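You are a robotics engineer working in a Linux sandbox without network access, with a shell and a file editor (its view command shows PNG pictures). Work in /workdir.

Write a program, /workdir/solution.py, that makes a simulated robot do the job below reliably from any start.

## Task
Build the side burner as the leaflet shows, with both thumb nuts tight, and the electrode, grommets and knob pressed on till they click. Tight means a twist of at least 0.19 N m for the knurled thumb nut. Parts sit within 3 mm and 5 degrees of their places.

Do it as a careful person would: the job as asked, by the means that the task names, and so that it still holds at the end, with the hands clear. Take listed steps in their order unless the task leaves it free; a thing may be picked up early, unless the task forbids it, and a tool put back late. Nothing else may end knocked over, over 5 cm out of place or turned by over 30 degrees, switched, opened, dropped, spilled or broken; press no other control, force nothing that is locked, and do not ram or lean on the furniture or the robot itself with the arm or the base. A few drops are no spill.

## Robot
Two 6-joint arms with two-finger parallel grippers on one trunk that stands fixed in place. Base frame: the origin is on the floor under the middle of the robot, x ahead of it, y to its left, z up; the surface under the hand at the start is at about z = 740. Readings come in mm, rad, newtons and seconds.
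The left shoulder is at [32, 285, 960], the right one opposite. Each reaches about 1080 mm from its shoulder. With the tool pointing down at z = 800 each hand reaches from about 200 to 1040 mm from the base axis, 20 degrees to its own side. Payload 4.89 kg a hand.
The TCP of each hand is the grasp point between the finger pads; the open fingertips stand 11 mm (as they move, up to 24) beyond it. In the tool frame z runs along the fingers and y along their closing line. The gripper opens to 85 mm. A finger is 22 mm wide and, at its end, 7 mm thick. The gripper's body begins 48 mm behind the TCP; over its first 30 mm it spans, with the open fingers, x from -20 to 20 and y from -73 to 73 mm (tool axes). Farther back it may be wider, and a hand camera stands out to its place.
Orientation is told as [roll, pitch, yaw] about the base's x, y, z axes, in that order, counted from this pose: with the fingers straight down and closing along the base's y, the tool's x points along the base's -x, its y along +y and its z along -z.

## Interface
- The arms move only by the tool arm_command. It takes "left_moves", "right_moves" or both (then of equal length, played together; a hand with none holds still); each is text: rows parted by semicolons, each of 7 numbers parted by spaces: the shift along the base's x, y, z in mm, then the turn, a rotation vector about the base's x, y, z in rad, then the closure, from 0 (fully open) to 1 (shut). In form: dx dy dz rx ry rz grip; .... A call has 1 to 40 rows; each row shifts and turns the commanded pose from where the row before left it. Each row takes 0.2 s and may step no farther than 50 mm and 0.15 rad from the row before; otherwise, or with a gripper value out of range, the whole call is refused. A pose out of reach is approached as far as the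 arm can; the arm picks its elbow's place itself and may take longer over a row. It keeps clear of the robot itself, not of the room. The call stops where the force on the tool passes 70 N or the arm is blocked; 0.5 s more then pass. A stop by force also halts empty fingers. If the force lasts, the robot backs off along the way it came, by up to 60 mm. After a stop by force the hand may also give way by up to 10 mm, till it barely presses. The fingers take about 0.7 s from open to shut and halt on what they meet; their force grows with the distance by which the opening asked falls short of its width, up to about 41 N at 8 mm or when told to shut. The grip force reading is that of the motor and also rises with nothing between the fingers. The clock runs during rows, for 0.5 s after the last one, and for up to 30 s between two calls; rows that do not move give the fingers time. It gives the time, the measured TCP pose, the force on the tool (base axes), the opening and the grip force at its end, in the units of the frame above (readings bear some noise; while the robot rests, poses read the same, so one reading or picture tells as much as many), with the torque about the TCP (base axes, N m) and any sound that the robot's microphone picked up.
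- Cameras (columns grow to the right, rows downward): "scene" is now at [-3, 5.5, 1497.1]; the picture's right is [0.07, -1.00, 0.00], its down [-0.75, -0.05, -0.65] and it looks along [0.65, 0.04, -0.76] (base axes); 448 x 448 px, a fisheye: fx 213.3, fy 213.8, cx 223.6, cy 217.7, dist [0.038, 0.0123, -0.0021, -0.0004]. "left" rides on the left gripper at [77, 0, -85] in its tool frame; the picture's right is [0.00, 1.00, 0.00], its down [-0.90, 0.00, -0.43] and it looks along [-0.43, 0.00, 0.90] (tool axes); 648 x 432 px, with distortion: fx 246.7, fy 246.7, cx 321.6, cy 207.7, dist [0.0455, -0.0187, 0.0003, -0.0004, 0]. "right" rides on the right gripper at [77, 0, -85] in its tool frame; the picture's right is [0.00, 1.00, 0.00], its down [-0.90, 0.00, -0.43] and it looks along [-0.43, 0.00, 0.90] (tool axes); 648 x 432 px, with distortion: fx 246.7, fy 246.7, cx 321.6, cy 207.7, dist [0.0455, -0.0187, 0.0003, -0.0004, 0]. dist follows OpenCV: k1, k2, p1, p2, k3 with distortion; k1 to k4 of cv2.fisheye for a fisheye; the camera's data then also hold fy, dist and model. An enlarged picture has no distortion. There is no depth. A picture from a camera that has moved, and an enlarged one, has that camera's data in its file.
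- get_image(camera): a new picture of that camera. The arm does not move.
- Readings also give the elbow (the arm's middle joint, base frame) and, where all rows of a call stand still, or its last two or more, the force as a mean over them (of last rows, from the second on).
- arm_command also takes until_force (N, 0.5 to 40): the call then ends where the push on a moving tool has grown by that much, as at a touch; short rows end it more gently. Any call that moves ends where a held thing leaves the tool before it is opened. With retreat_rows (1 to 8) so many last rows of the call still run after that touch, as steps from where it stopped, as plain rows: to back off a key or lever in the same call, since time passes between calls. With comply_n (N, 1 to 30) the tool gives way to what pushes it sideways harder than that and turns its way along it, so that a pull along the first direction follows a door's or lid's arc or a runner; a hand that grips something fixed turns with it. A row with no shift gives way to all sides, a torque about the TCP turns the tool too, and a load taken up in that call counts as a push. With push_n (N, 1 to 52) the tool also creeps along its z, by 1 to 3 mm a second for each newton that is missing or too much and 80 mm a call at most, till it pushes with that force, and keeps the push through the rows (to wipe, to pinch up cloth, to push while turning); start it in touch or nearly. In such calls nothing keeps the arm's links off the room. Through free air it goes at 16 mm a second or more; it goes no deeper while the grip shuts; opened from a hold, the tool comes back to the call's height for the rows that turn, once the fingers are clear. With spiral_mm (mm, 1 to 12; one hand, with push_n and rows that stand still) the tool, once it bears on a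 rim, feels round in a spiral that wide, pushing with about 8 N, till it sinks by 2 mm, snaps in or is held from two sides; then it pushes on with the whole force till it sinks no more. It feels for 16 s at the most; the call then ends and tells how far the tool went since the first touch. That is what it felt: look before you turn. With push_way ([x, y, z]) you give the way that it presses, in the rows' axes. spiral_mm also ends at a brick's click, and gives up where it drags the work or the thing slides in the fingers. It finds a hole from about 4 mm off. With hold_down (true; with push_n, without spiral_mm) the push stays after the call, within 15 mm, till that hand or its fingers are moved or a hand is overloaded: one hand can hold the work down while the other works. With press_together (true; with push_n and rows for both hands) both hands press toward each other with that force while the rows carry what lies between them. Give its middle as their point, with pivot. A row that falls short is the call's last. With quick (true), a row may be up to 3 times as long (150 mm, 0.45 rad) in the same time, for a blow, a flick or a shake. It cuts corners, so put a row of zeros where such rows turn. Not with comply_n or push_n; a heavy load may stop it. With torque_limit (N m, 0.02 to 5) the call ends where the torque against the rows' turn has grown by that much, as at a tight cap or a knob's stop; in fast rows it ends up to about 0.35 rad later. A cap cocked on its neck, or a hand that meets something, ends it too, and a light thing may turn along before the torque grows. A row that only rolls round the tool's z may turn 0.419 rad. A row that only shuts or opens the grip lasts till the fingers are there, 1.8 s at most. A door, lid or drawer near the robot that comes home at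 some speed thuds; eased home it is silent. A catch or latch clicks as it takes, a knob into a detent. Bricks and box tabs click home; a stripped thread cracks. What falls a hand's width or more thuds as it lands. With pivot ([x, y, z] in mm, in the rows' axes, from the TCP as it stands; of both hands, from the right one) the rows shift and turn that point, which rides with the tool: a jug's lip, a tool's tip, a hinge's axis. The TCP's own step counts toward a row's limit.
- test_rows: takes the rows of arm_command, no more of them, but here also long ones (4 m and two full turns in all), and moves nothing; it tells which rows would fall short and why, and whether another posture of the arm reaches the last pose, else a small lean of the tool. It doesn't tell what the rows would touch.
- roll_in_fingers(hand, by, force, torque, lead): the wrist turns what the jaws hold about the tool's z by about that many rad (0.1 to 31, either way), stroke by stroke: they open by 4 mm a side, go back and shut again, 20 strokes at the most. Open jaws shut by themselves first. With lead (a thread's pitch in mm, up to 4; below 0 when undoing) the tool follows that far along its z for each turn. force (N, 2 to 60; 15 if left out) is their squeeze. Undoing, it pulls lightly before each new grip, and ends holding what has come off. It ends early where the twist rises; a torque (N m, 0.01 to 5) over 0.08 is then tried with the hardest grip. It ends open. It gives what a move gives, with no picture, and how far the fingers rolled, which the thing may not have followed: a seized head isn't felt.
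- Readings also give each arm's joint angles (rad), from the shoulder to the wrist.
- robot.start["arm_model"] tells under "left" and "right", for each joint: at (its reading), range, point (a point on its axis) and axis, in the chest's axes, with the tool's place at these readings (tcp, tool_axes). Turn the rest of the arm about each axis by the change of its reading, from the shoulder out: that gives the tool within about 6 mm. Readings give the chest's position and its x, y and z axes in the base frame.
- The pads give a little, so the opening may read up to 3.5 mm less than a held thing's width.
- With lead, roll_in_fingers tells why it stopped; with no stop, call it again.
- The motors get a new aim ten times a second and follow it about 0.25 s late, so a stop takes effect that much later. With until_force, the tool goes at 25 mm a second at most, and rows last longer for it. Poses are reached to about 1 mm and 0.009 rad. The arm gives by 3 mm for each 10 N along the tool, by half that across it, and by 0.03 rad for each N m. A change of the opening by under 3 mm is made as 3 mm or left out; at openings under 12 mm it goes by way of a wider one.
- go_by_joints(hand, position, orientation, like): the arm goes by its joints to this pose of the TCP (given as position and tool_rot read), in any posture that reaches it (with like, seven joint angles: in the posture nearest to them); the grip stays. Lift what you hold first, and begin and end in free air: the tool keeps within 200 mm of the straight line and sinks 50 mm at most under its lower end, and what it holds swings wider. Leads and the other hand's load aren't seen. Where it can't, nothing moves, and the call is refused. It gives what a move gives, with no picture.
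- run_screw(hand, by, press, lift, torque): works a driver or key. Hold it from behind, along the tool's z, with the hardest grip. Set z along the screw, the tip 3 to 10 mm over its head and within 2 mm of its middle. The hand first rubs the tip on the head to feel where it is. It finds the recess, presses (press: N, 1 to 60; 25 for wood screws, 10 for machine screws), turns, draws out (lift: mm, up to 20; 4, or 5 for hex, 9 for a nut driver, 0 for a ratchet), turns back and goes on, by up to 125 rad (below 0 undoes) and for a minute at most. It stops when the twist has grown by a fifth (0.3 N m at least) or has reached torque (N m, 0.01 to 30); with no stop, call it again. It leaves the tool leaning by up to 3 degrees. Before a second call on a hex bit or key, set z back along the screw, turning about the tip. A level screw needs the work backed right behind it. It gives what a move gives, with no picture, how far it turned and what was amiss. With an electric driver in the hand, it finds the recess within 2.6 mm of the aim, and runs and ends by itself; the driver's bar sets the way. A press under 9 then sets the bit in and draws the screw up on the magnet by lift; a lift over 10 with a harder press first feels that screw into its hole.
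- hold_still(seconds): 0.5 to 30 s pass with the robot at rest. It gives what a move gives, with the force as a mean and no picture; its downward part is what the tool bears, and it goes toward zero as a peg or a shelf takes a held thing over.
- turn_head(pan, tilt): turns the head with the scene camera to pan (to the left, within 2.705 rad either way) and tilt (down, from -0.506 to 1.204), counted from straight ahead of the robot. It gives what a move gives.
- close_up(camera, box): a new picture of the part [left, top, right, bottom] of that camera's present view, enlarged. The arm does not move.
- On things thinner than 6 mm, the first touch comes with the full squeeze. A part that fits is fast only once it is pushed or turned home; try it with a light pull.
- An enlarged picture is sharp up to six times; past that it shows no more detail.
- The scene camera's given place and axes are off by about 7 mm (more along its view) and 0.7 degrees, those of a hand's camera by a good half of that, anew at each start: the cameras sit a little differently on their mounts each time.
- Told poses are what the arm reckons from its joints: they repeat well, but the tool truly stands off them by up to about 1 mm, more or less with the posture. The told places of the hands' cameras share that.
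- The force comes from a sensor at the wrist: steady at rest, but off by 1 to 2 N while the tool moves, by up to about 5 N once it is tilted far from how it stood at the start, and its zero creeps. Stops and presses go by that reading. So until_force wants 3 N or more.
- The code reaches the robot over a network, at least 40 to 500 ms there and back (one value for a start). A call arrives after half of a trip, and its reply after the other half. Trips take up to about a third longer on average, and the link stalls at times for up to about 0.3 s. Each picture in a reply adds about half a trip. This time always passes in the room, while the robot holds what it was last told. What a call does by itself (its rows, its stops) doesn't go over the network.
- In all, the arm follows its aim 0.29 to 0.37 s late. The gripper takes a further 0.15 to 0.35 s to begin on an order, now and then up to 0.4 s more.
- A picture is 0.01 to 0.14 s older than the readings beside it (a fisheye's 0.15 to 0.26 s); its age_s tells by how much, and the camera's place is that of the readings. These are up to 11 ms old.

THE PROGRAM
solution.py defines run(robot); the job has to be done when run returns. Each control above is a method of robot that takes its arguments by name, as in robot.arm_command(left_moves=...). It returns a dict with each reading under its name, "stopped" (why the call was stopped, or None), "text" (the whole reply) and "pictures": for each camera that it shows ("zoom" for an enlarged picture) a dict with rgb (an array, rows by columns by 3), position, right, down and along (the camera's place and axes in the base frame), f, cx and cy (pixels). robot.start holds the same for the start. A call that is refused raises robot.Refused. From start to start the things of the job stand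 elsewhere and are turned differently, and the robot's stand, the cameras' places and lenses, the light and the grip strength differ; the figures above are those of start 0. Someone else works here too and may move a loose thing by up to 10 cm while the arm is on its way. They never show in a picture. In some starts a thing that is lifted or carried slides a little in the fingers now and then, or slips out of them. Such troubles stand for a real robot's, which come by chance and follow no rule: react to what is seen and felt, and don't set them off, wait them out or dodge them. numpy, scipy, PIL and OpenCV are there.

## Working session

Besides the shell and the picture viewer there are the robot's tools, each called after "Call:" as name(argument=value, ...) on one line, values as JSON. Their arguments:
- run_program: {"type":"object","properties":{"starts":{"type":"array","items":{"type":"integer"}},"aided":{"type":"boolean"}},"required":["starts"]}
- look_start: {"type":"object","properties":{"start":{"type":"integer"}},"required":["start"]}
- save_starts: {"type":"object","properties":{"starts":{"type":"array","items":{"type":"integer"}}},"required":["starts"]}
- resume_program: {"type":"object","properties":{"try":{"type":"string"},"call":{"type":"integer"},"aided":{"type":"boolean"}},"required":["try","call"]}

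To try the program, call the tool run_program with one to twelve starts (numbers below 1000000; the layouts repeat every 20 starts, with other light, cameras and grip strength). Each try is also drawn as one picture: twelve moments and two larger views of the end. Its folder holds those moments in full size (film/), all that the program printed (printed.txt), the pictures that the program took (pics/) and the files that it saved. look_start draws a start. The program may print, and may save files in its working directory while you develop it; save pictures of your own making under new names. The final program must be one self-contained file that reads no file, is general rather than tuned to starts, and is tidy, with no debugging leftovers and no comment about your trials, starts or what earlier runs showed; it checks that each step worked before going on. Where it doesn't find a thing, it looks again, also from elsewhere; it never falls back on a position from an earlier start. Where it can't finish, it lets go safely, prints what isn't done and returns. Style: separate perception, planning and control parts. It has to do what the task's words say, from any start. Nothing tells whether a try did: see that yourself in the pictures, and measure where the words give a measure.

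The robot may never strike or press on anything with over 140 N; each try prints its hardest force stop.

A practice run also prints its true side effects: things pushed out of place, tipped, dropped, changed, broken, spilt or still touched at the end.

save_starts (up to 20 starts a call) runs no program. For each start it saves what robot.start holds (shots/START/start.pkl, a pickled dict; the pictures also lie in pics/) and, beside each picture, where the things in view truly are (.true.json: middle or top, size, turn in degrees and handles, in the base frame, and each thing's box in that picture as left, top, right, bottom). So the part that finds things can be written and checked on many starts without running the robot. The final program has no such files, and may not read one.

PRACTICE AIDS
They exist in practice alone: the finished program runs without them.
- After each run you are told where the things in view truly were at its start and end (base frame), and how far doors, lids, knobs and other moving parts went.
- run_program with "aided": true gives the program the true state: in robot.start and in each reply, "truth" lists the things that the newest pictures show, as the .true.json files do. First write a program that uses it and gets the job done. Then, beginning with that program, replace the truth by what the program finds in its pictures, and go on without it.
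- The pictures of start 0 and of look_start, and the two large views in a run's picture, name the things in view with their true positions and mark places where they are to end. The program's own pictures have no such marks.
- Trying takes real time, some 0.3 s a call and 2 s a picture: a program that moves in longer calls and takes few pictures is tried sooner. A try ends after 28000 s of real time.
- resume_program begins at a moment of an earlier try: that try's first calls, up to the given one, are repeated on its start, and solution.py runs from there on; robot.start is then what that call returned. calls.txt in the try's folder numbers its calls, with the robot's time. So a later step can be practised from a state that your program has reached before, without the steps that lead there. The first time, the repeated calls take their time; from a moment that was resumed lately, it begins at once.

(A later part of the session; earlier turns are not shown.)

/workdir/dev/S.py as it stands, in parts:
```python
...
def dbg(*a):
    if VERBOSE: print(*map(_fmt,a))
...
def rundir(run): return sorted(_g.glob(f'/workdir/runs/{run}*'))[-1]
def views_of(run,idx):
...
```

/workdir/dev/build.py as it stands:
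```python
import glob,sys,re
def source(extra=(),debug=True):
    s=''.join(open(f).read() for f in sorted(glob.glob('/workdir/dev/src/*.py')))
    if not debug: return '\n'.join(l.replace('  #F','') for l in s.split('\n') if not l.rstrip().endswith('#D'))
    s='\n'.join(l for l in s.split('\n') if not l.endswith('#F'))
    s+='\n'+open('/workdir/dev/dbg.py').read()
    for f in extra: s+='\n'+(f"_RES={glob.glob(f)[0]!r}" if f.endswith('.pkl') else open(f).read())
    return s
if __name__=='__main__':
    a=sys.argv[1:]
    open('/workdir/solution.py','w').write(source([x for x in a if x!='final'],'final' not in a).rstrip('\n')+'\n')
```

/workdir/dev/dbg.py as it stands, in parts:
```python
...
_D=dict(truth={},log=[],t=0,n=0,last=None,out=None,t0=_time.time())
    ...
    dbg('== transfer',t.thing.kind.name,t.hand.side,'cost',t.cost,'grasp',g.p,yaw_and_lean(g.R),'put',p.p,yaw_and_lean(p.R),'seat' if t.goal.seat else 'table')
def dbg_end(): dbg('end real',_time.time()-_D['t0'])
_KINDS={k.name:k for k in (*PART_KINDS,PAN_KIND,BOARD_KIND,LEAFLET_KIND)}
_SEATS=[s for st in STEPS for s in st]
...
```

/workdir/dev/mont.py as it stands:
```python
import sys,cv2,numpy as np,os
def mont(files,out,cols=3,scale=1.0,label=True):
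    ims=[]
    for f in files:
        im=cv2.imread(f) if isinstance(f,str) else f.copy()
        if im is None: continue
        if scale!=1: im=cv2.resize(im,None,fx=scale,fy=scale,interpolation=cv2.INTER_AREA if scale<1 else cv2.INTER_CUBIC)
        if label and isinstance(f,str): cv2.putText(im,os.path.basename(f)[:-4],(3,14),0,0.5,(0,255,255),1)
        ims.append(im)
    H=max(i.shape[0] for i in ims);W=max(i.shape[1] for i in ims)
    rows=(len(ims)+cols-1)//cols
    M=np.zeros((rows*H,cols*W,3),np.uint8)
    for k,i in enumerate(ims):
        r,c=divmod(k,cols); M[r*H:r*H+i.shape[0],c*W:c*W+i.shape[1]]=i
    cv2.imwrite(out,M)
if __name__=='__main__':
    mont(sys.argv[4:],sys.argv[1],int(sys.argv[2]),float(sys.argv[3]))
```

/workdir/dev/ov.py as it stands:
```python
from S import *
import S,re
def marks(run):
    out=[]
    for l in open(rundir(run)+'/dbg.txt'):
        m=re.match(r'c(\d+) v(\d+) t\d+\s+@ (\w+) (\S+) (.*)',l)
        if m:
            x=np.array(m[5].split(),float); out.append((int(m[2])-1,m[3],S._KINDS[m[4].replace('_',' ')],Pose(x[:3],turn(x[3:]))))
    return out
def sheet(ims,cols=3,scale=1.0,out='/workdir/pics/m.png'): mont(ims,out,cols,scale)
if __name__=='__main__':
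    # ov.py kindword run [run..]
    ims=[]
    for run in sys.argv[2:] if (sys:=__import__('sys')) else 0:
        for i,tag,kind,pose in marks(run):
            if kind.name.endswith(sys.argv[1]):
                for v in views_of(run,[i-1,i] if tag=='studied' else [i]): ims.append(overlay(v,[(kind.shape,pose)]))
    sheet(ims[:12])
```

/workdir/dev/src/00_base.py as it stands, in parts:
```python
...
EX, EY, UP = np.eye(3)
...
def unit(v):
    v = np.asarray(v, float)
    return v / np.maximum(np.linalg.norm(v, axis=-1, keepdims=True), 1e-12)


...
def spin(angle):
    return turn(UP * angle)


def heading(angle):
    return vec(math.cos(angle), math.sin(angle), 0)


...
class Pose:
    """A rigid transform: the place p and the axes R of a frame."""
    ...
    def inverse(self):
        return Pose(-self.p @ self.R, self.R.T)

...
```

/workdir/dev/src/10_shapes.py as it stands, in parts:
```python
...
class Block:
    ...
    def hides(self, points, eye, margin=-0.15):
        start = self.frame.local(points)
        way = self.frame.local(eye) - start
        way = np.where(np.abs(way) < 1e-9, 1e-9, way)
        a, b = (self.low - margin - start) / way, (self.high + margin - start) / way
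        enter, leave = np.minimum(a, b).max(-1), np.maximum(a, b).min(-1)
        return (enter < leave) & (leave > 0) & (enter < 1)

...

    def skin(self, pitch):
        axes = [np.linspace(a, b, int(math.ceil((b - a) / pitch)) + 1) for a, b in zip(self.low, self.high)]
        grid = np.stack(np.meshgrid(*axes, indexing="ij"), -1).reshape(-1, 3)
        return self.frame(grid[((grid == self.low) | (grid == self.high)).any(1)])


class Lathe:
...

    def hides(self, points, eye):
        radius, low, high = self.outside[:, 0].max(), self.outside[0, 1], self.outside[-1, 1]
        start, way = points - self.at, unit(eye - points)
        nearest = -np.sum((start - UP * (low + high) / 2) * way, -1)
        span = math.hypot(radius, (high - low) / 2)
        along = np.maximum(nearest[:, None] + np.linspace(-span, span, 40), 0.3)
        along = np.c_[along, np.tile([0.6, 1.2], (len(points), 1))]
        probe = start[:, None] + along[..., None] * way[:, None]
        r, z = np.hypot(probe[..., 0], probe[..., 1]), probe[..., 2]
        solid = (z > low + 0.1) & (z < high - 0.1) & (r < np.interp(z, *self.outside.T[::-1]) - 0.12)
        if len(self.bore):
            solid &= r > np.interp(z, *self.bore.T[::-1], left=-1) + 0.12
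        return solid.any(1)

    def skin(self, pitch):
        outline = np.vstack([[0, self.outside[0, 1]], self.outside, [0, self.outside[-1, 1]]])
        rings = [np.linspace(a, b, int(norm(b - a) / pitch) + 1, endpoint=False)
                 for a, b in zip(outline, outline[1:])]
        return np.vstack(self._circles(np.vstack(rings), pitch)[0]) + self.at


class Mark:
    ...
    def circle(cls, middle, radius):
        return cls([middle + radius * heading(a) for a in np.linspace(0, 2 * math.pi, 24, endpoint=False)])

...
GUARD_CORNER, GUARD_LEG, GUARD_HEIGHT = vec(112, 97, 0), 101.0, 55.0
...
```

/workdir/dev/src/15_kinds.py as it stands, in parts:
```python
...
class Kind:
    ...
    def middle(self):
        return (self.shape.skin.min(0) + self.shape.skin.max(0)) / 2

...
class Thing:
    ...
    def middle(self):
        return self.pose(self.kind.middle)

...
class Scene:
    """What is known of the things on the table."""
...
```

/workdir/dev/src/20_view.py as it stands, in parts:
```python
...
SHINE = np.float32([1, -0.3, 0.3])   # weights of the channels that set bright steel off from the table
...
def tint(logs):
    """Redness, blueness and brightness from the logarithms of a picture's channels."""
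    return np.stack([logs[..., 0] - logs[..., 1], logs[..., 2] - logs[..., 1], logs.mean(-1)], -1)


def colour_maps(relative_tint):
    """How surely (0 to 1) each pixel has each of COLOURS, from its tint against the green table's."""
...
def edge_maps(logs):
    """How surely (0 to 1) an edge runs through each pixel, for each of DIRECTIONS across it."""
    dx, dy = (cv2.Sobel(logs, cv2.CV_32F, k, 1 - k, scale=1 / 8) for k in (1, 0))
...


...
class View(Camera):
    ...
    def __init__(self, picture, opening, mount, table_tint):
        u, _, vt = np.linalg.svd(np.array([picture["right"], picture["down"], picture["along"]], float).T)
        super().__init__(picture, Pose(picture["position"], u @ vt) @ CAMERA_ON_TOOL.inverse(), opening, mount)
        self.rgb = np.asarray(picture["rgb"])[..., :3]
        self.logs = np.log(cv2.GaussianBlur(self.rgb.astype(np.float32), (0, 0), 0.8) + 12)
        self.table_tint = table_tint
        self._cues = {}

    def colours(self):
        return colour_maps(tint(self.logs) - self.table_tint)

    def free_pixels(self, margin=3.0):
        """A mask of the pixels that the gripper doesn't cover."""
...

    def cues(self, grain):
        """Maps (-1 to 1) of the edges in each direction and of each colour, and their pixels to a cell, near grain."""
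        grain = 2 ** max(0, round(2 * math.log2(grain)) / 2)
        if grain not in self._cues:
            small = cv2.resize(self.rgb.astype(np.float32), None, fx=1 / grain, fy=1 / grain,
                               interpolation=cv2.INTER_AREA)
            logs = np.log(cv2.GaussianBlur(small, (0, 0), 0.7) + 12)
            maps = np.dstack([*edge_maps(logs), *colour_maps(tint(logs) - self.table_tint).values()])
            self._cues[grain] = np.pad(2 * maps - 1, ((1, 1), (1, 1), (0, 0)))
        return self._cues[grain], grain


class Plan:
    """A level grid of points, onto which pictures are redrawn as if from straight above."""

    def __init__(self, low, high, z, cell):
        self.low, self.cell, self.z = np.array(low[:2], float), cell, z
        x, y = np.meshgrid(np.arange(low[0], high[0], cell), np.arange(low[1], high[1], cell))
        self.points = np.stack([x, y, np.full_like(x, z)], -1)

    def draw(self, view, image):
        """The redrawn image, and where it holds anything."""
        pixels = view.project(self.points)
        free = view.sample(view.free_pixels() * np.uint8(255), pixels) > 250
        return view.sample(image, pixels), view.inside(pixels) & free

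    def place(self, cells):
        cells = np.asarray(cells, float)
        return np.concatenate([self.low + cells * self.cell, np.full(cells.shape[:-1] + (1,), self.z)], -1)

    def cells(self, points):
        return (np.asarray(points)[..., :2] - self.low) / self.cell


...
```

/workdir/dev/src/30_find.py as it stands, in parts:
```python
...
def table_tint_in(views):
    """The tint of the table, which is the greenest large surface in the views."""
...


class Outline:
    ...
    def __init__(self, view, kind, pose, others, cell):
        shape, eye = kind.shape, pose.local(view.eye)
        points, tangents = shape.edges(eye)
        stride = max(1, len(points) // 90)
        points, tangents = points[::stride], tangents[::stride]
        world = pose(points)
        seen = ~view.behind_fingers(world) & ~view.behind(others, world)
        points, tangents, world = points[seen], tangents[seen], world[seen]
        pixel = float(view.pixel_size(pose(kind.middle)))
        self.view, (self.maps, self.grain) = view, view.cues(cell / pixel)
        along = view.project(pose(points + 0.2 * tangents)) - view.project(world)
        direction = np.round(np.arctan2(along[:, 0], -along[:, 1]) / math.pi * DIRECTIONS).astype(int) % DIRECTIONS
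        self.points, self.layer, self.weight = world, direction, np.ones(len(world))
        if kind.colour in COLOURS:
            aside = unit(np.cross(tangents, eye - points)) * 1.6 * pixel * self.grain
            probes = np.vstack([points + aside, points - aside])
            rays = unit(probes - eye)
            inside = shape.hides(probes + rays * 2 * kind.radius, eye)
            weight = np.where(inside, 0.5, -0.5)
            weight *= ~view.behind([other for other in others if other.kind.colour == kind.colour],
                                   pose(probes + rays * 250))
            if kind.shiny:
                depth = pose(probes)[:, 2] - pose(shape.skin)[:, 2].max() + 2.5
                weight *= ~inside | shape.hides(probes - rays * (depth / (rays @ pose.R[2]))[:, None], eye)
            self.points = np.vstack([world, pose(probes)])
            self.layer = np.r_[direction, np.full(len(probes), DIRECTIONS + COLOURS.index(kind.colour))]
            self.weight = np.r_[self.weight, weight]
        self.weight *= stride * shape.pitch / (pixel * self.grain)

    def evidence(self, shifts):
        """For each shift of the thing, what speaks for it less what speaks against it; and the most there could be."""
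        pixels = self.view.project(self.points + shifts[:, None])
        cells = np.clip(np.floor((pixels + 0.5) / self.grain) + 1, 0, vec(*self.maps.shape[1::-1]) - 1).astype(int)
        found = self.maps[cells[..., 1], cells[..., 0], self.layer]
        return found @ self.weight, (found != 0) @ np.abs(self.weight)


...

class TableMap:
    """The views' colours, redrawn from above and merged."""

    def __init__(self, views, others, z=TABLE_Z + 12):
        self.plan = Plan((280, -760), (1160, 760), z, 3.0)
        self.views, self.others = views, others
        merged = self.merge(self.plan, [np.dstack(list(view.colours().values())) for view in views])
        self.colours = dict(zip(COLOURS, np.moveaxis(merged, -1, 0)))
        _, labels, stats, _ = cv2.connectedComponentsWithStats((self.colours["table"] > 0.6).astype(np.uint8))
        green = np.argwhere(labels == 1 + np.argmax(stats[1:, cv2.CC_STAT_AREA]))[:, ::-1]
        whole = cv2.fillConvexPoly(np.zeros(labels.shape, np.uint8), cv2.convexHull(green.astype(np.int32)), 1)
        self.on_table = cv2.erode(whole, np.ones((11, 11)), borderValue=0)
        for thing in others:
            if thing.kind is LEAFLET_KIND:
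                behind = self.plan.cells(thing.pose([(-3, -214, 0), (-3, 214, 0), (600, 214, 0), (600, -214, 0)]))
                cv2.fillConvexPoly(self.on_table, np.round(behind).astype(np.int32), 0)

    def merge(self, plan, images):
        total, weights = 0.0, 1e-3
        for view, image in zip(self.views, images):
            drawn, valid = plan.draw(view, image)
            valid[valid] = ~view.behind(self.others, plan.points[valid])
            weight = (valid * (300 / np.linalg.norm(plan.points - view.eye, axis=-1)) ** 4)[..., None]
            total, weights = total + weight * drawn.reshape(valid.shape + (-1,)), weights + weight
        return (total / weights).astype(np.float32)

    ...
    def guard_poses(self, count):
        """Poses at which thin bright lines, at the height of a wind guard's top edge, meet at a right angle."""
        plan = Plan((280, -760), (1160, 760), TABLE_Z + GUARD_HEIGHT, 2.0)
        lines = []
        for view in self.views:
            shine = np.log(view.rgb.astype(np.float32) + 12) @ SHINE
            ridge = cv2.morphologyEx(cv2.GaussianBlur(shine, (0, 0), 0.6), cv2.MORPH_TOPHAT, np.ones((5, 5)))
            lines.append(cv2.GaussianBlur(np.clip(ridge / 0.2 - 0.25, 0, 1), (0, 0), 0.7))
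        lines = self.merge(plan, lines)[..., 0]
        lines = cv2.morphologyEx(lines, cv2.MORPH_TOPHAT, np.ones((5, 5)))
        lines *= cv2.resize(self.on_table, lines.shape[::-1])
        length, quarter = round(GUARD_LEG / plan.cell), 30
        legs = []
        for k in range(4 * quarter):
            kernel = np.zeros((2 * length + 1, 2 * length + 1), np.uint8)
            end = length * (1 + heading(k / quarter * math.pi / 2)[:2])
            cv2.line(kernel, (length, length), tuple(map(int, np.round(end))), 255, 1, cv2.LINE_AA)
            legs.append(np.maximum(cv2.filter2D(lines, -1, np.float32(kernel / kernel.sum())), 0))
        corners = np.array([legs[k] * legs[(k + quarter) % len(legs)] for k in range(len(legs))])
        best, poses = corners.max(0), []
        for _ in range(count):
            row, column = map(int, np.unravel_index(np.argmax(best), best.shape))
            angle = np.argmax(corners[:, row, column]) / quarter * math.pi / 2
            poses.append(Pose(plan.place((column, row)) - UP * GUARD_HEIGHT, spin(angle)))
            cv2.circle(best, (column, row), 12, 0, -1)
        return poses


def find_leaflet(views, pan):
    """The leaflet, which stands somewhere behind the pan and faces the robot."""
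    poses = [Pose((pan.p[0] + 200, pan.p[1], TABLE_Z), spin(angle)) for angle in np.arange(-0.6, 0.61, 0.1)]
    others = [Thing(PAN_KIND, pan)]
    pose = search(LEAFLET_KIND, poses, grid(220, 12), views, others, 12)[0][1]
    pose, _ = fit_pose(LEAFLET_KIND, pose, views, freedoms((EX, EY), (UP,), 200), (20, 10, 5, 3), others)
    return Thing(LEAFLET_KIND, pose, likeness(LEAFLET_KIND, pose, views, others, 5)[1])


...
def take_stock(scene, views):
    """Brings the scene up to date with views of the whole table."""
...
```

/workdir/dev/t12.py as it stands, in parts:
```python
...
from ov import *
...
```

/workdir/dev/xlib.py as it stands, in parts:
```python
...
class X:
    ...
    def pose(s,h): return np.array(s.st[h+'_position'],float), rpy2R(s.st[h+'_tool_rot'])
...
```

Call:
run_program(starts=[103,104,105,108,109,111,116,117,118,119,110,114], aided=true)

```text
start 103: the program did not end by itself; ended at 82 s after 54 calls; force stops 0; side effects: none; picture: runs/020_start103/film.png
truly, at the start (base frame, mm): side burner pan middle [656.0, 95.0, 773.0], turned -104.0 degrees; burner base middle [616.0, 382.0, 751.0], turned -81.0 degrees; brass flame ring middle [507.0, 394.0, 749.0], turned 49.0 degrees; burner cap middle [529.0, 533.0, 747.0], turned 77.0 degrees; pan support middle [815.0, 457.0, 767.0], turned -67.0 degrees; wind guard middle [791.0, -147.0, 767.0], turned -87.0 degrees; wind guard middle [910.0, -337.0, 767.0], turned -33.0 degrees; red grommet middle [542.0, -384.0, 749.0], turned 38.0 degrees; red grommet middle [589.0, -400.0, 749.0], turned -138.0 degrees; red grommet middle [758.0, -298.0, 749.0], turned -170.0 degrees; red grommet middle [714.0, -399.0, 749.0], turned 112.0 degrees; white electrode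 middle [749.0, -248.0, 746.0], turned 117.0 degrees; small black knob middle [564.0, -265.0, 753.0], turned -46.0 degrees; knurled thumb nut middle [924.0, -159.0, 747.0], turned -3.0 degrees; knurled thumb nut middle [798.0, -319.0, 747.0], turned 171.0 degrees; small parts board middle [659.0, -211.0, 753.0], turned -90.0 degrees
truly, at the end (base frame, mm): side burner pan middle [656.0, 95.0, 773.0], turned -104.0 degrees; burner base middle [616.0, 382.0, 751.0], turned -81.0 degrees; brass flame ring middle [507.0, 394.0, 749.0], turned 49.0 degrees; burner cap middle [529.0, 533.0, 747.0], turned 77.0 degrees; pan support middle [815.0, 457.0, 767.0], turned -67.0 degrees; wind guard middle [791.0, -147.0, 767.0], turned -87.0 degrees; wind guard middle [910.0, -337.0, 767.0], turned -33.0 degrees; red grommet middle [542.0, -384.0, 749.0], turned 38.0 degrees; red grommet middle [589.0, -400.0, 749.0], turned -138.0 degrees; red grommet middle [758.0, -298.0, 749.0], turned -170.0 degrees; red grommet middle [714.0, -399.0, 749.0], turned 112.0 degrees; small black knob middle [564.0, -265.0, 753.0], turned -46.0 degrees; knurled thumb nut middle [924.0, -159.0, 747.0], turned -3.0 degrees; knurled thumb nut middle [798.0, -319.0, 747.0], turned 171.0 degrees; gas valve middle [666.0, -714.0, 793.0], turned -94.0 degrees; small parts board middle [659.0, -211.0, 753.0], turned -90.0 degrees

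start 104: the simulator could not run this start; take another

start 105: the program did not end by itself; ended at 78 s after 54 calls; force stops 0; side effects: none; picture: runs/020_start105/film.png
truly, at the start (base frame, mm): side burner pan middle [787.0, 50.0, 773.0], turned -86.0 degrees; burner base middle [589.0, 530.0, 751.0], turned 126.0 degrees; brass flame ring middle [541.0, 134.0, 749.0], turned 22.0 degrees; burner cap middle [572.0, 381.0, 747.0], turned 136.0 degrees; pan support middle [782.0, 329.0, 767.0], turned -90.0 degrees; wind guard middle [850.0, -195.0, 767.0], turned -90.0 degrees; wind guard middle [856.0, -321.0, 767.0], turned -98.0 degrees; red grommet middle [632.0, -429.0, 749.0], turned 12.0 degrees; red grommet middle [782.0, -245.0, 749.0], turned -92.0 degrees; red grommet middle [512.0, -9.0, 749.0], turned 16.0 degrees; red grommet middle [987.0, -344.0, 749.0], turned 117.0 degrees; white electrode middle [777.0, -431.0, 746.0], turned 73.0 degrees; small black knob middle [960.0, -266.0, 753.0], turned 95.0 degrees; knurled thumb nut middle [960.0, -202.0, 747.0], turned 168.0 degrees; knurled thumb nut middle [634.0, -255.0, 747.0], turned -28.0 degrees; small parts board middle [709.0, -261.0, 753.0], turned -90.0 degrees
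truly, at the end (base frame, mm): side burner pan middle [787.0, 50.0, 773.0], turned -86.0 degrees; burner base middle [589.0, 530.0, 751.0], turned 126.0 degrees; brass flame ring middle [541.0, 134.0, 749.0], turned 22.0 degrees; burner cap middle [572.0, 381.0, 747.0], turned 136.0 degrees; pan support middle [782.0, 329.0, 767.0], turned -90.0 degrees; wind guard middle [850.0, -195.0, 767.0], turned -90.0 degrees; wind guard middle [856.0, -321.0, 767.0], turned -98.0 degrees; red grommet middle [632.0, -429.0, 749.0], turned 12.0 degrees; white electrode middle [777.0, -431.0, 746.0], turned 73.0 degrees; knurled thumb nut middle [960.0, -202.0, 747.0], turned 168.0 degrees; knurled thumb nut middle [634.0, -255.0, 747.0], turned -28.0 degrees; small parts board middle [709.0, -261.0, 753.0], turned -90.0 degrees; gas valve middle [716.0, -764.0, 793.0], turned -94.0 degrees

start 108: the program did not end by itself; ended at 84 s after 54 calls; force stops 0; side effects: none; picture: runs/020_start108/film.png
truly, at the start (base frame, mm): side burner pan middle [696.0, 98.0, 773.0], turned -90.0 degrees; burner base middle [476.0, 146.0, 751.0], turned -114.0 degrees; brass flame ring middle [517.0, 534.0, 749.0], turned -109.0 degrees; burner cap middle [588.0, 387.0, 747.0], turned -14.0 degrees; pan support middle [739.0, 380.0, 767.0], turned -104.0 degrees; wind guard middle [762.0, -142.0, 767.0], turned -93.0 degrees; wind guard middle [944.0, -335.0, 767.0], turned -3.0 degrees; red grommet middle [700.0, -323.0, 749.0], turned 75.0 degrees; red grommet middle [535.0, -40.0, 749.0], turned -26.0 degrees; red grommet middle [847.0, -325.0, 749.0], turned -149.0 degrees; red grommet middle [523.0, -305.0, 749.0], turned -63.0 degrees; white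 electrode middle [797.0, -219.0, 746.0], turned 180.0 degrees; small black knob middle [515.0, -214.0, 753.0], turned 157.0 degrees; knurled thumb nut middle [560.0, -358.0, 747.0], turned 2.0 degrees; knurled thumb nut middle [737.0, -256.0, 747.0], turned 130.0 degrees; small parts board middle [609.0, -211.0, 753.0], turned -90.0 degrees
truly, at the end (base frame, mm): side burner pan middle [696.0, 98.0, 773.0], turned -90.0 degrees; burner base middle [476.0, 146.0, 751.0], turned -114.0 degrees; brass flame ring middle [517.0, 534.0, 749.0], turned -109.0 degrees; burner cap middle [588.0, 387.0, 747.0], turned -14.0 degrees; pan support middle [739.0, 380.0, 767.0], turned -104.0 degrees; wind guard middle [762.0, -142.0, 767.0], turned -93.0 degrees; wind guard middle [944.0, -335.0, 767.0], turned -3.0 degrees; red grommet middle [700.0, -323.0, 749.0], turned 75.0 degrees; red grommet middle [535.0, -40.0, 749.0], turned -26.0 degrees; red grommet middle [847.0, -325.0, 749.0], turned -149.0 degrees; red grommet middle [523.0, -305.0, 749.0], turned -63.0 degrees; small black knob middle [515.0, -214.0, 753.0], turned 157.0 degrees; knurled thumb nut middle [560.0, -358.0, 747.0], turned 2.0 degrees; gas valve middle [616.0, -714.0, 793.0], turned -94.0 degrees; small parts board middle [609.0, -211.0, 753.0], turned -90.0 degrees; gas valve middle [616.0, -778.0, 793.0], turned -90.0 degrees

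start 109: the simulator could not run this start; take another

start 111: the simulator could not run this start; take another

start 116: the simulator could not run this start; take another

start 117: the program did not end by itself; ended at 78 s after 54 calls; force stops 0; side effects: none; picture: runs/020_start117/film.png
truly, at the start (base frame, mm): side burner pan middle [653.0, -96.0, 773.0], turned -92.0 degrees; burner base middle [415.0, 91.0, 751.0], turned 150.0 degrees; brass flame ring middle [435.0, 331.0, 749.0], turned 131.0 degrees; burner cap middle [740.0, 306.0, 747.0], turned 143.0 degrees; pan support middle [714.0, 141.0, 767.0], turned -90.0 degrees; wind guard middle [710.0, -309.0, 767.0], turned 1.0 degrees; wind guard middle [776.0, -487.0, 767.0], turned 138.0 degrees; red grommet middle [410.0, -350.0, 749.0], turned -152.0 degrees; red grommet middle [464.0, -261.0, 749.0], turned -92.0 degrees; red grommet middle [486.0, -178.0, 749.0], turned -24.0 degrees; red grommet middle [462.0, -336.0, 749.0], turned 37.0 degrees; white electrode middle [387.0, -462.0, 746.0], turned 96.0 degrees; small black knob middle [555.0, -451.0, 767.0], turned -76.0 degrees; knurled thumb nut middle [620.0, -273.0, 752.0], turned -7.0 degrees; knurled thumb nut middle [500.0, -425.0, 747.0], turned 59.0 degrees; small parts board middle [569.0, -410.0, 753.0], turned -94.0 degrees
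truly, at the end (base frame, mm): side burner pan middle [653.0, -96.0, 773.0], turned -92.0 degrees; burner base middle [415.0, 91.0, 751.0], turned 150.0 degrees; brass flame ring middle [435.0, 331.0, 749.0], turned 131.0 degrees; burner cap middle [740.0, 306.0, 747.0], turned 143.0 degrees; pan support middle [714.0, 141.0, 767.0], turned -90.0 degrees; wind guard middle [710.0, -309.0, 767.0], turned 1.0 degrees; wind guard middle [776.0, -487.0, 767.0], turned 138.0 degrees; red grommet middle [410.0, -350.0, 749.0], turned -152.0 degrees; red grommet middle [464.0, -261.0, 749.0], turned -92.0 degrees; red grommet middle [486.0, -178.0, 749.0], turned -24.0 degrees; red grommet middle [462.0, -336.0, 749.0], turned 37.0 degrees; white electrode middle [387.0, -462.0, 746.0], turned 96.0 degrees; small black knob middle [555.0, -451.0, 767.0], turned -76.0 degrees; knurled thumb nut middle [620.0, -273.0, 752.0], turned -7.0 degrees; knurled thumb nut middle [500.0, -425.0, 747.0], turned 59.0 degrees; small parts board middle [569.0, -410.0, 753.0], turned -94.0 degrees

start 118: the program did not end by itself; ended at 93 s after 54 calls; force stops 0; side effects: none; picture: runs/020_start118/film.png
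truly, at the start (base frame, mm): side burner pan middle [677.0, -46.0, 773.0], turned -179.0 degrees; burner base middle [537.0, 249.0, 751.0], turned 174.0 degrees; brass flame ring middle [479.0, 132.0, 749.0], turned -21.0 degrees; burner cap middle [554.0, 351.0, 747.0], turned 145.0 degrees; pan support middle [763.0, 231.0, 767.0], turned 88.0 degrees; wind guard middle [750.0, -295.0, 767.0], turned -90.0 degrees; wind guard middle [750.0, -435.0, 767.0], turned -90.0 degrees; red grommet middle [462.0, -214.0, 749.0], turned 170.0 degrees; red grommet middle [518.0, -542.0, 749.0], turned 104.0 degrees; red grommet middle [523.0, -418.0, 749.0], turned -94.0 degrees; red grommet middle [873.0, -340.0, 749.0], turned 105.0 degrees; white electrode middle [811.0, -217.0, 746.0], turned 161.0 degrees; small black knob middle [600.0, -312.0, 767.0], turned -4.0 degrees; knurled thumb nut middle [565.0, -549.0, 747.0], turned 77.0 degrees; knurled thumb nut middle [831.0, -480.0, 747.0], turned -140.0 degrees; small parts board middle [605.0, -352.0, 753.0], turned -98.0 degrees
truly, at the end (base frame, mm): side burner pan middle [677.0, -46.0, 773.0], turned -179.0 degrees; burner base middle [537.0, 249.0, 751.0], turned 174.0 degrees; brass flame ring middle [479.0, 132.0, 749.0], turned -21.0 degrees; burner cap middle [554.0, 351.0, 747.0], turned 145.0 degrees; pan support middle [763.0, 231.0, 767.0], turned 88.0 degrees; wind guard middle [750.0, -295.0, 767.0], turned -90.0 degrees; wind guard middle [750.0, -435.0, 767.0], turned -90.0 degrees; red grommet middle [462.0, -214.0, 749.0], turned 170.0 degrees; red grommet middle [518.0, -542.0, 749.0], turned 104.0 degrees; red grommet middle [523.0, -418.0, 749.0], turned -94.0 degrees; red grommet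 middle [873.0, -340.0, 749.0], turned 105.0 degrees; small black knob middle [600.0, -312.0, 767.0], turned -4.0 degrees; knurled thumb nut middle [565.0, -549.0, 747.0], turned 77.0 degrees; knurled thumb nut middle [831.0, -480.0, 747.0], turned -140.0 degrees; small parts board middle [605.0, -352.0, 753.0], turned -98.0 degrees; red tape gun middle [573.0, 790.0, 769.0], turned 10.0 degrees

start 119: the program did not end by itself; ended at 83 s after 54 calls; force stops 0; side effects: none; picture: runs/020_start119/film.png
truly, at the start (base frame, mm): side burner pan middle [785.0, 47.0, 773.0], turned -87.0 degrees; burner base middle [577.0, 179.0, 751.0], turned -104.0 degrees; brass flame ring middle [699.0, 503.0, 749.0], turned -98.0 degrees; burner cap middle [883.0, 488.0, 747.0], turned -6.0 degrees; pan support middle [819.0, 299.0, 767.0], turned 85.0 degrees; wind guard middle [909.0, -197.0, 767.0], turned -175.0 degrees; wind guard middle [853.0, -459.0, 767.0], turned -92.0 degrees; red grommet middle [594.0, -192.0, 749.0], turned 115.0 degrees; red grommet middle [546.0, -132.0, 749.0], turned -52.0 degrees; red grommet middle [782.0, -212.0, 749.0], turned 83.0 degrees; red grommet middle [849.0, -295.0, 749.0], turned 10.0 degrees; white electrode middle [801.0, -361.0, 746.0], turned 58.0 degrees; small black knob middle [680.0, -408.0, 753.0], turned 80.0 degrees; knurled thumb nut middle [601.0, -13.0, 747.0], turned -79.0 degrees; knurled thumb nut middle [599.0, -77.0, 747.0], turned -94.0 degrees; small parts board middle [709.0, -261.0, 753.0], turned -90.0 degrees
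truly, at the end (base frame, mm): side burner pan middle [785.0, 47.0, 773.0], turned -87.0 degrees; burner base middle [577.0, 179.0, 751.0], turned -104.0 degrees; brass flame ring middle [699.0, 503.0, 749.0], turned -98.0 degrees; burner cap middle [883.0, 488.0, 747.0], turned -6.0 degrees; pan support middle [819.0, 299.0, 767.0], turned 85.0 degrees; wind guard middle [909.0, -197.0, 767.0], turned -175.0 degrees; wind guard middle [853.0, -459.0, 767.0], turned -92.0 degrees; red grommet middle [594.0, -192.0, 749.0], turned 115.0 degrees; red grommet middle [546.0, -132.0, 749.0], turned -52.0 degrees; red grommet middle [849.0, -295.0, 749.0], turned 10.0 degrees; white electrode middle [801.0, -361.0, 746.0], turned 58.0 degrees; small black knob middle [680.0, -408.0, 753.0], turned 80.0 degrees; knurled thumb nut middle [601.0, -13.0, 747.0], turned -79.0 degrees; knurled thumb nut middle [599.0, -77.0, 747.0], turned -94.0 degrees; small parts board middle [709.0, -261.0, 753.0], turned -90.0 degrees; gas valve middle [716.0, -764.0, 793.0], turned -94.0 degrees

start 110: the simulator could not run this start; take another

start 114: the simulator could not run this start; take another
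```

```bash
cd /workdir; free -m; cat /sys/fs/cgroup/memory.max /sys/fs/cgroup/memory.peak /sys/fs/cgroup/memory.events 2>/dev/null; df -h /workdir | tail -1; du -sh runs; ls runs/020_start103 runs | tail -32; cat runs/020_start103/printed.txt | tail; tail -3 runs/020_start103/dbg.txt | cut -c1-200; ps aux --sort=-rss | head -5
```

```text
               total        used        free      shared  buff/cache   available
Mem:            3984         314        3734          13         119        3670
Swap:              0           0           0
/dev/vda        252G  3.5G   78G   5% /
2.1G	runs
018_start108
018_start109
018_start111
018_start113
018_start116
018_start117
018_start118
018_start119
019_start102
019_start113
020_start103
020_start104
020_start105
020_start108
020_start109
020_start110
020_start111
020_start114
020_start116
020_start117
020_start118
020_start119

runs/020_start103:
calls.txt
dbg.txt
film
film.png
pics
printed.txt
solution.py
views.pkl
c15 v7 t25 calibrated left [2.6 0.7 5.2] [-0.00125 -0.00514 0.00511] [670.7 80.2 789.9] -1.811 [5.9 7.7 6.1 4.1 5.2 5.2 6.4]
c42 v20 t64 calibrated right [0.7 -1.6 4.1] [0.0 0.00073 -0.00584] [673.0 81.1 789.9] -1.808 [4.6 6.4 5.7 4.2 5.1 4.8 7.7]
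USER       PID %CPU %MEM    VSZ   RSS TTY      STAT START   TIME COMMAND
root         1  0.3  0.3  66792 14504 ?        S<Ll 17:57   0:40 /process_api --firecracker-init --addr 0.0.0.0:2024 --max-ws-buffer-size 32768 --block-local-connections --log-vsock-port 5002 --control-vsock-port 5001 --listen-vsock-port 2024 --tcp-readiness-only --auth-required
agent     7539  0.0  0.1   7112  4236 ?        R    21:20   0:00 ps aux --sort=-rss
agent      445  0.0  0.0   6104  3344 ?        Ss   17:57   0:00 bash /dev/fd/3
```

```bash
cd /workdir/dev; cat > t13.py <<'E'
from S import *
import resource,sys,re
def mem(t): print(t,resource.getrusage(resource.RUSAGE_SELF).ru_maxrss//1024,'MB',round(time.time()-t0,1),flush=True)
t0=time.time(); mem('start')
run=sys.argv[1]
vs=views_of(run,list(range(26))); mem('views')
L=[l for l in open(rundir(run)+'/dbg.txt') if 'calibrated' in l]
x=re.findall(r'\[(.*?)\]',L[-1]); pan=Pose(np.array(x[2].split(),float),spin(float(L[-1].split(']')[3].split()[0])))
for side in('left','right'):
    mine=[v for v in vs if v.side==side]; tt=table_tint_in(mine[7:])
    for v in mine: v.table_tint=tt; v.pose=v.told@(mine[-1].told.inverse()@mine[-1].pose)
mem('tint')
wide=vs[7:13]+vs[20:]; sc=Scene(pan); sc.others.append(find_leaflet(wide,pan)); mem('leaflet')
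take_stock(sc,vs); mem('stock')
for t in sc.others: print(t.kind.name,t.middle.round(),round(t.pose.tilt,2),round(t.score,2))
E
python t13.py 020_start103
```

```text
start 82 MB 0.0
views 200 MB 0.2
tint 205 MB 0.4
leaflet 260 MB 3.8
stock 778 MB 36.5
leaflet [998.  92. 872.] 0.0 0.82
parts board [ 657. -211.  753.] 0.0 0.8
pan support [812. 456. 768.] 0.0 0.6
wind guard [ 790. -148.  768.] 0.0 0.59
wind guard [ 909. -338.  768.] 0.0 0.4
burner base [613. 382. 751.] 0.0 0.66
flame ring [505. 393. 749.] 0.0 0.65
burner cap [526. 532. 748.] 0.0 0.56
knob [ 563. -265.  753.] 0.0 0.58
electrode [ 748. -249.  746.] 1.57 0.47
thumb nut [ 923. -159.  748.] 0.0 0.61
thumb nut [ 798. -319.  748.] 0.0 0.59
grommet [ 542. -384.  750.] 0.0 0.81
grommet [ 588. -400.  750.] 0.0 0.79
grommet [ 758. -298.  750.] 0.0 0.78
grommet [ 714. -399.  750.] 0.0 0.66
```

```bash
cd /workdir/dev; python - <<'E'
p='src/10_shapes.py'; s=open(p).read()
old=s[s.index("    def hides(self, points, eye):\n        radius, low, high"):s.index("    def skin(self, pitch):\n        outline")]
new='''    def hides(self, points, eye):
        radius, low, high = self.outside[:, 0].max(), self.outside[0, 1], self.outside[-1, 1]
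        span, way = math.hypot(radius, (high - low) / 2), unit(eye - points)
        to_middle = self.at + UP * (low + high) / 2 - points
        nearest = np.sum(to_middle * way, -1)
        hidden = np.sum(to_middle ** 2, -1) - nearest ** 2 < span ** 2
        along = np.maximum(nearest[hidden, None] + np.linspace(-span, span, 40), 0.3)
        along = np.c_[along, np.tile([0.6, 1.2], (len(along), 1))]
        probe = (points - self.at)[hidden, None] + along[..., None] * way[hidden, None]
        r, z = np.hypot(probe[..., 0], probe[..., 1]), probe[..., 2]
        solid = (z > low + 0.1) & (z < high - 0.1) & (r < np.interp(z, *self.outside.T[::-1]) - 0.12)
        if len(self.bore):
            solid &= r > np.interp(z, *self.bore.T[::-1], left=-1) + 0.12
        hidden[hidden] = solid.any(1)
        return hidden

'''
s=s.replace(old,new); open(p,'w').write(s)

p='src/20_view.py'; s=open(p).read()
s=s.replace('''        self.logs = np.log(cv2.GaussianBlur(self.rgb.astype(np.float32), (0, 0), 0.8) + 12)
        self.table_tint = table_tint
        self._cues = {}
''','''        self.table_tint = table_tint

    @property
    @functools.lru_cache(6)
    def logs(self):
        return np.log(cv2.GaussianBlur(self.rgb.astype(np.float32), (0, 0), 0.8) + 12)
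''')
old=s[s.index("    def cues(self, grain):"):s.index("class Plan:")]
new='''    @functools.lru_cache(16)
    def cues(self, grain):
        """Maps (-100 to 100) of the edges in each direction and of each colour, with grain pixels to a cell."""
        small = cv2.resize(self.rgb.astype(np.float32), None, fx=1 / grain, fy=1 / grain, interpolation=cv2.INTER_AREA)
        logs = np.log(cv2.GaussianBlur(small, (0, 0), 0.7) + 12)
        maps = [*edge_maps(logs), *colour_maps(tint(logs) - self.table_tint).values()]
        return np.pad(np.dstack([np.int8(200 * sure - 100) for sure in maps]), ((1, 1), (1, 1), (0, 0)))


'''
s=s.replace(old,new); open(p,'w').write(s)

p='src/30_find.py'; s=open(p).read()
s=s.replace('''        self.view, (self.maps, self.grain) = view, view.cues(cell / pixel)
''','''        self.view, self.grain = view, 2 ** max(0, round(2 * math.log2(cell / pixel)) / 2)
        self.maps = view.cues(self.grain)
''')
s=s.replace("return found @ self.weight, (found != 0) @ np.abs(self.weight)","return found @ self.weight / 100, (found != 0) @ np.abs(self.weight)")
s=s.replace("merged = self.merge(self.plan, [np.dstack(list(view.colours().values())) for view in views])","merged = self.merge(self.plan, lambda view: np.dstack(list(view.colours().values())))")
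s=s.replace('''    def merge(self, plan, images):
        total, weights = 0.0, 1e-3
        for view, image in zip(self.views, images):
            drawn, valid = plan.draw(view, image)
''','''    def merge(self, plan, image_of):
        total, weights = 0.0, 1e-3
        for view in self.views:
            drawn, valid = plan.draw(view, image_of(view))
''')
old=s[s.index("        lines = []\n        for view in self.views:"):s.index("def find_leaflet")]
new='''        lines = cv2.morphologyEx(self.merge(plan, bright_lines)[..., 0], cv2.MORPH_TOPHAT, np.ones((5, 5)))
        lines *= cv2.resize(self.on_table, lines.shape[::-1])
        length = round(GUARD_LEG / plan.cell)

        def leg(angle):
            kernel = np.zeros((2 * length + 1, 2 * length + 1), np.uint8)
            end = length * (1 + heading(angle)[:2])
            cv2.line(kernel, (length, length), tuple(map(int, np.round(end))), 255, 1, cv2.LINE_AA)
            return np.maximum(cv2.filter2D(lines, -1, np.float32(kernel / kernel.sum())), 0)

        best, best_angle, poses = np.zeros_like(lines), np.zeros_like(lines), []
        for first in np.linspace(0, math.pi / 2, 30, endpoint=False):
            angles = first + np.arange(4) * math.pi / 2
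            legs = [leg(angle) for angle in angles]
            for angle, one, other in zip(angles, legs, legs[1:] + legs):
                best_angle[one * other > best] = angle
                best = np.maximum(best, one * other)
        for _ in range(count):
            row, column = map(int, np.unravel_index(np.argmax(best), best.shape))
            poses.append(Pose(plan.place((column, row)) - UP * GUARD_HEIGHT, spin(best_angle[row, column])))
            cv2.circle(best, (column, row), 12, 0, -1)
        return poses


'''
s=s.replace(old,new)
s=s.replace('''class TableMap:''','''def bright_lines(view):
    """How surely (0 to 1) each pixel lies on a thin bright line."""
    shine = np.log(view.rgb.astype(np.float32) + 12) @ SHINE
    ridge = cv2.morphologyEx(cv2.GaussianBlur(shine, (0, 0), 0.6), cv2.MORPH_TOPHAT, np.ones((5, 5)))
    return cv2.GaussianBlur(np.clip(ridge / 0.2 - 0.25, 0, 1), (0, 0), 0.7)


class TableMap:''')
open(p,'w').write(s)
E
python t13.py 020_start103; grep -n "_cues\|\.cues" *.py
```

```text
start 82 MB 0.0
views 106 MB 0.1
tint 137 MB 0.2
leaflet 192 MB 2.9
stock 231 MB 25.0
leaflet [998.  92. 872.] 0.0 0.82
parts board [ 657. -211.  753.] 0.0 0.8
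pan support [812. 456. 768.] 0.0 0.59
wind guard [ 790. -148.  768.] 0.0 0.59
wind guard [ 909. -338.  768.] 0.0 0.4
burner base [613. 382. 751.] 0.0 0.66
flame ring [505. 393. 749.] 0.0 0.65
burner cap [526. 532. 748.] 0.0 0.56
knob [ 563. -265.  753.] 0.0 0.58
electrode [ 748. -249.  746.] 1.57 0.47
thumb nut [ 923. -159.  748.] 0.0 0.61
thumb nut [ 798. -319.  748.] 0.0 0.59
grommet [ 542. -384.  750.] 0.0 0.81
grommet [ 588. -400.  750.] 0.0 0.79
grommet [ 758. -298.  750.] 0.0 0.78
grommet [ 714. -399.  750.] 0.0 0.66
```

```bash
cd /workdir/dev; python - <<'E'
p='dbg.py'; s=open(p).read()
s=s.replace("def dbg_end(): dbg('end real',_time.time()-_D['t0'])","def dbg_end():\n    import resource; dbg('end real',_time.time()-_D['t0'],'cpu',_time.process_time(),'MB',resource.getrusage(resource.RUSAGE_SELF).ru_maxrss//1024)")
open(p,'w').write(s)
E
python t12.py grommet 019_start102 | tail -2; python build.py; rm -rf ../runs/018_* ; (while true; do free -m | awk '/Mem/{print $3}' >> /tmp/mem.txt; sleep 10; done >/dev/null 2>&1 &)
```

```text
    held ([-0.3 1.0 0.5] [0.0 0.0] 0.7) ([-2.9 0.9 4.3] [-0.07 -0.0] 0.7)
019_start102 86 grommet [0.5 0.1 0.4] 1.4 43.1 true 1 -65.0 3.4/0.01 4.2/0.05 1.6/0.06 5.0/0.06 1.7/0.05
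```

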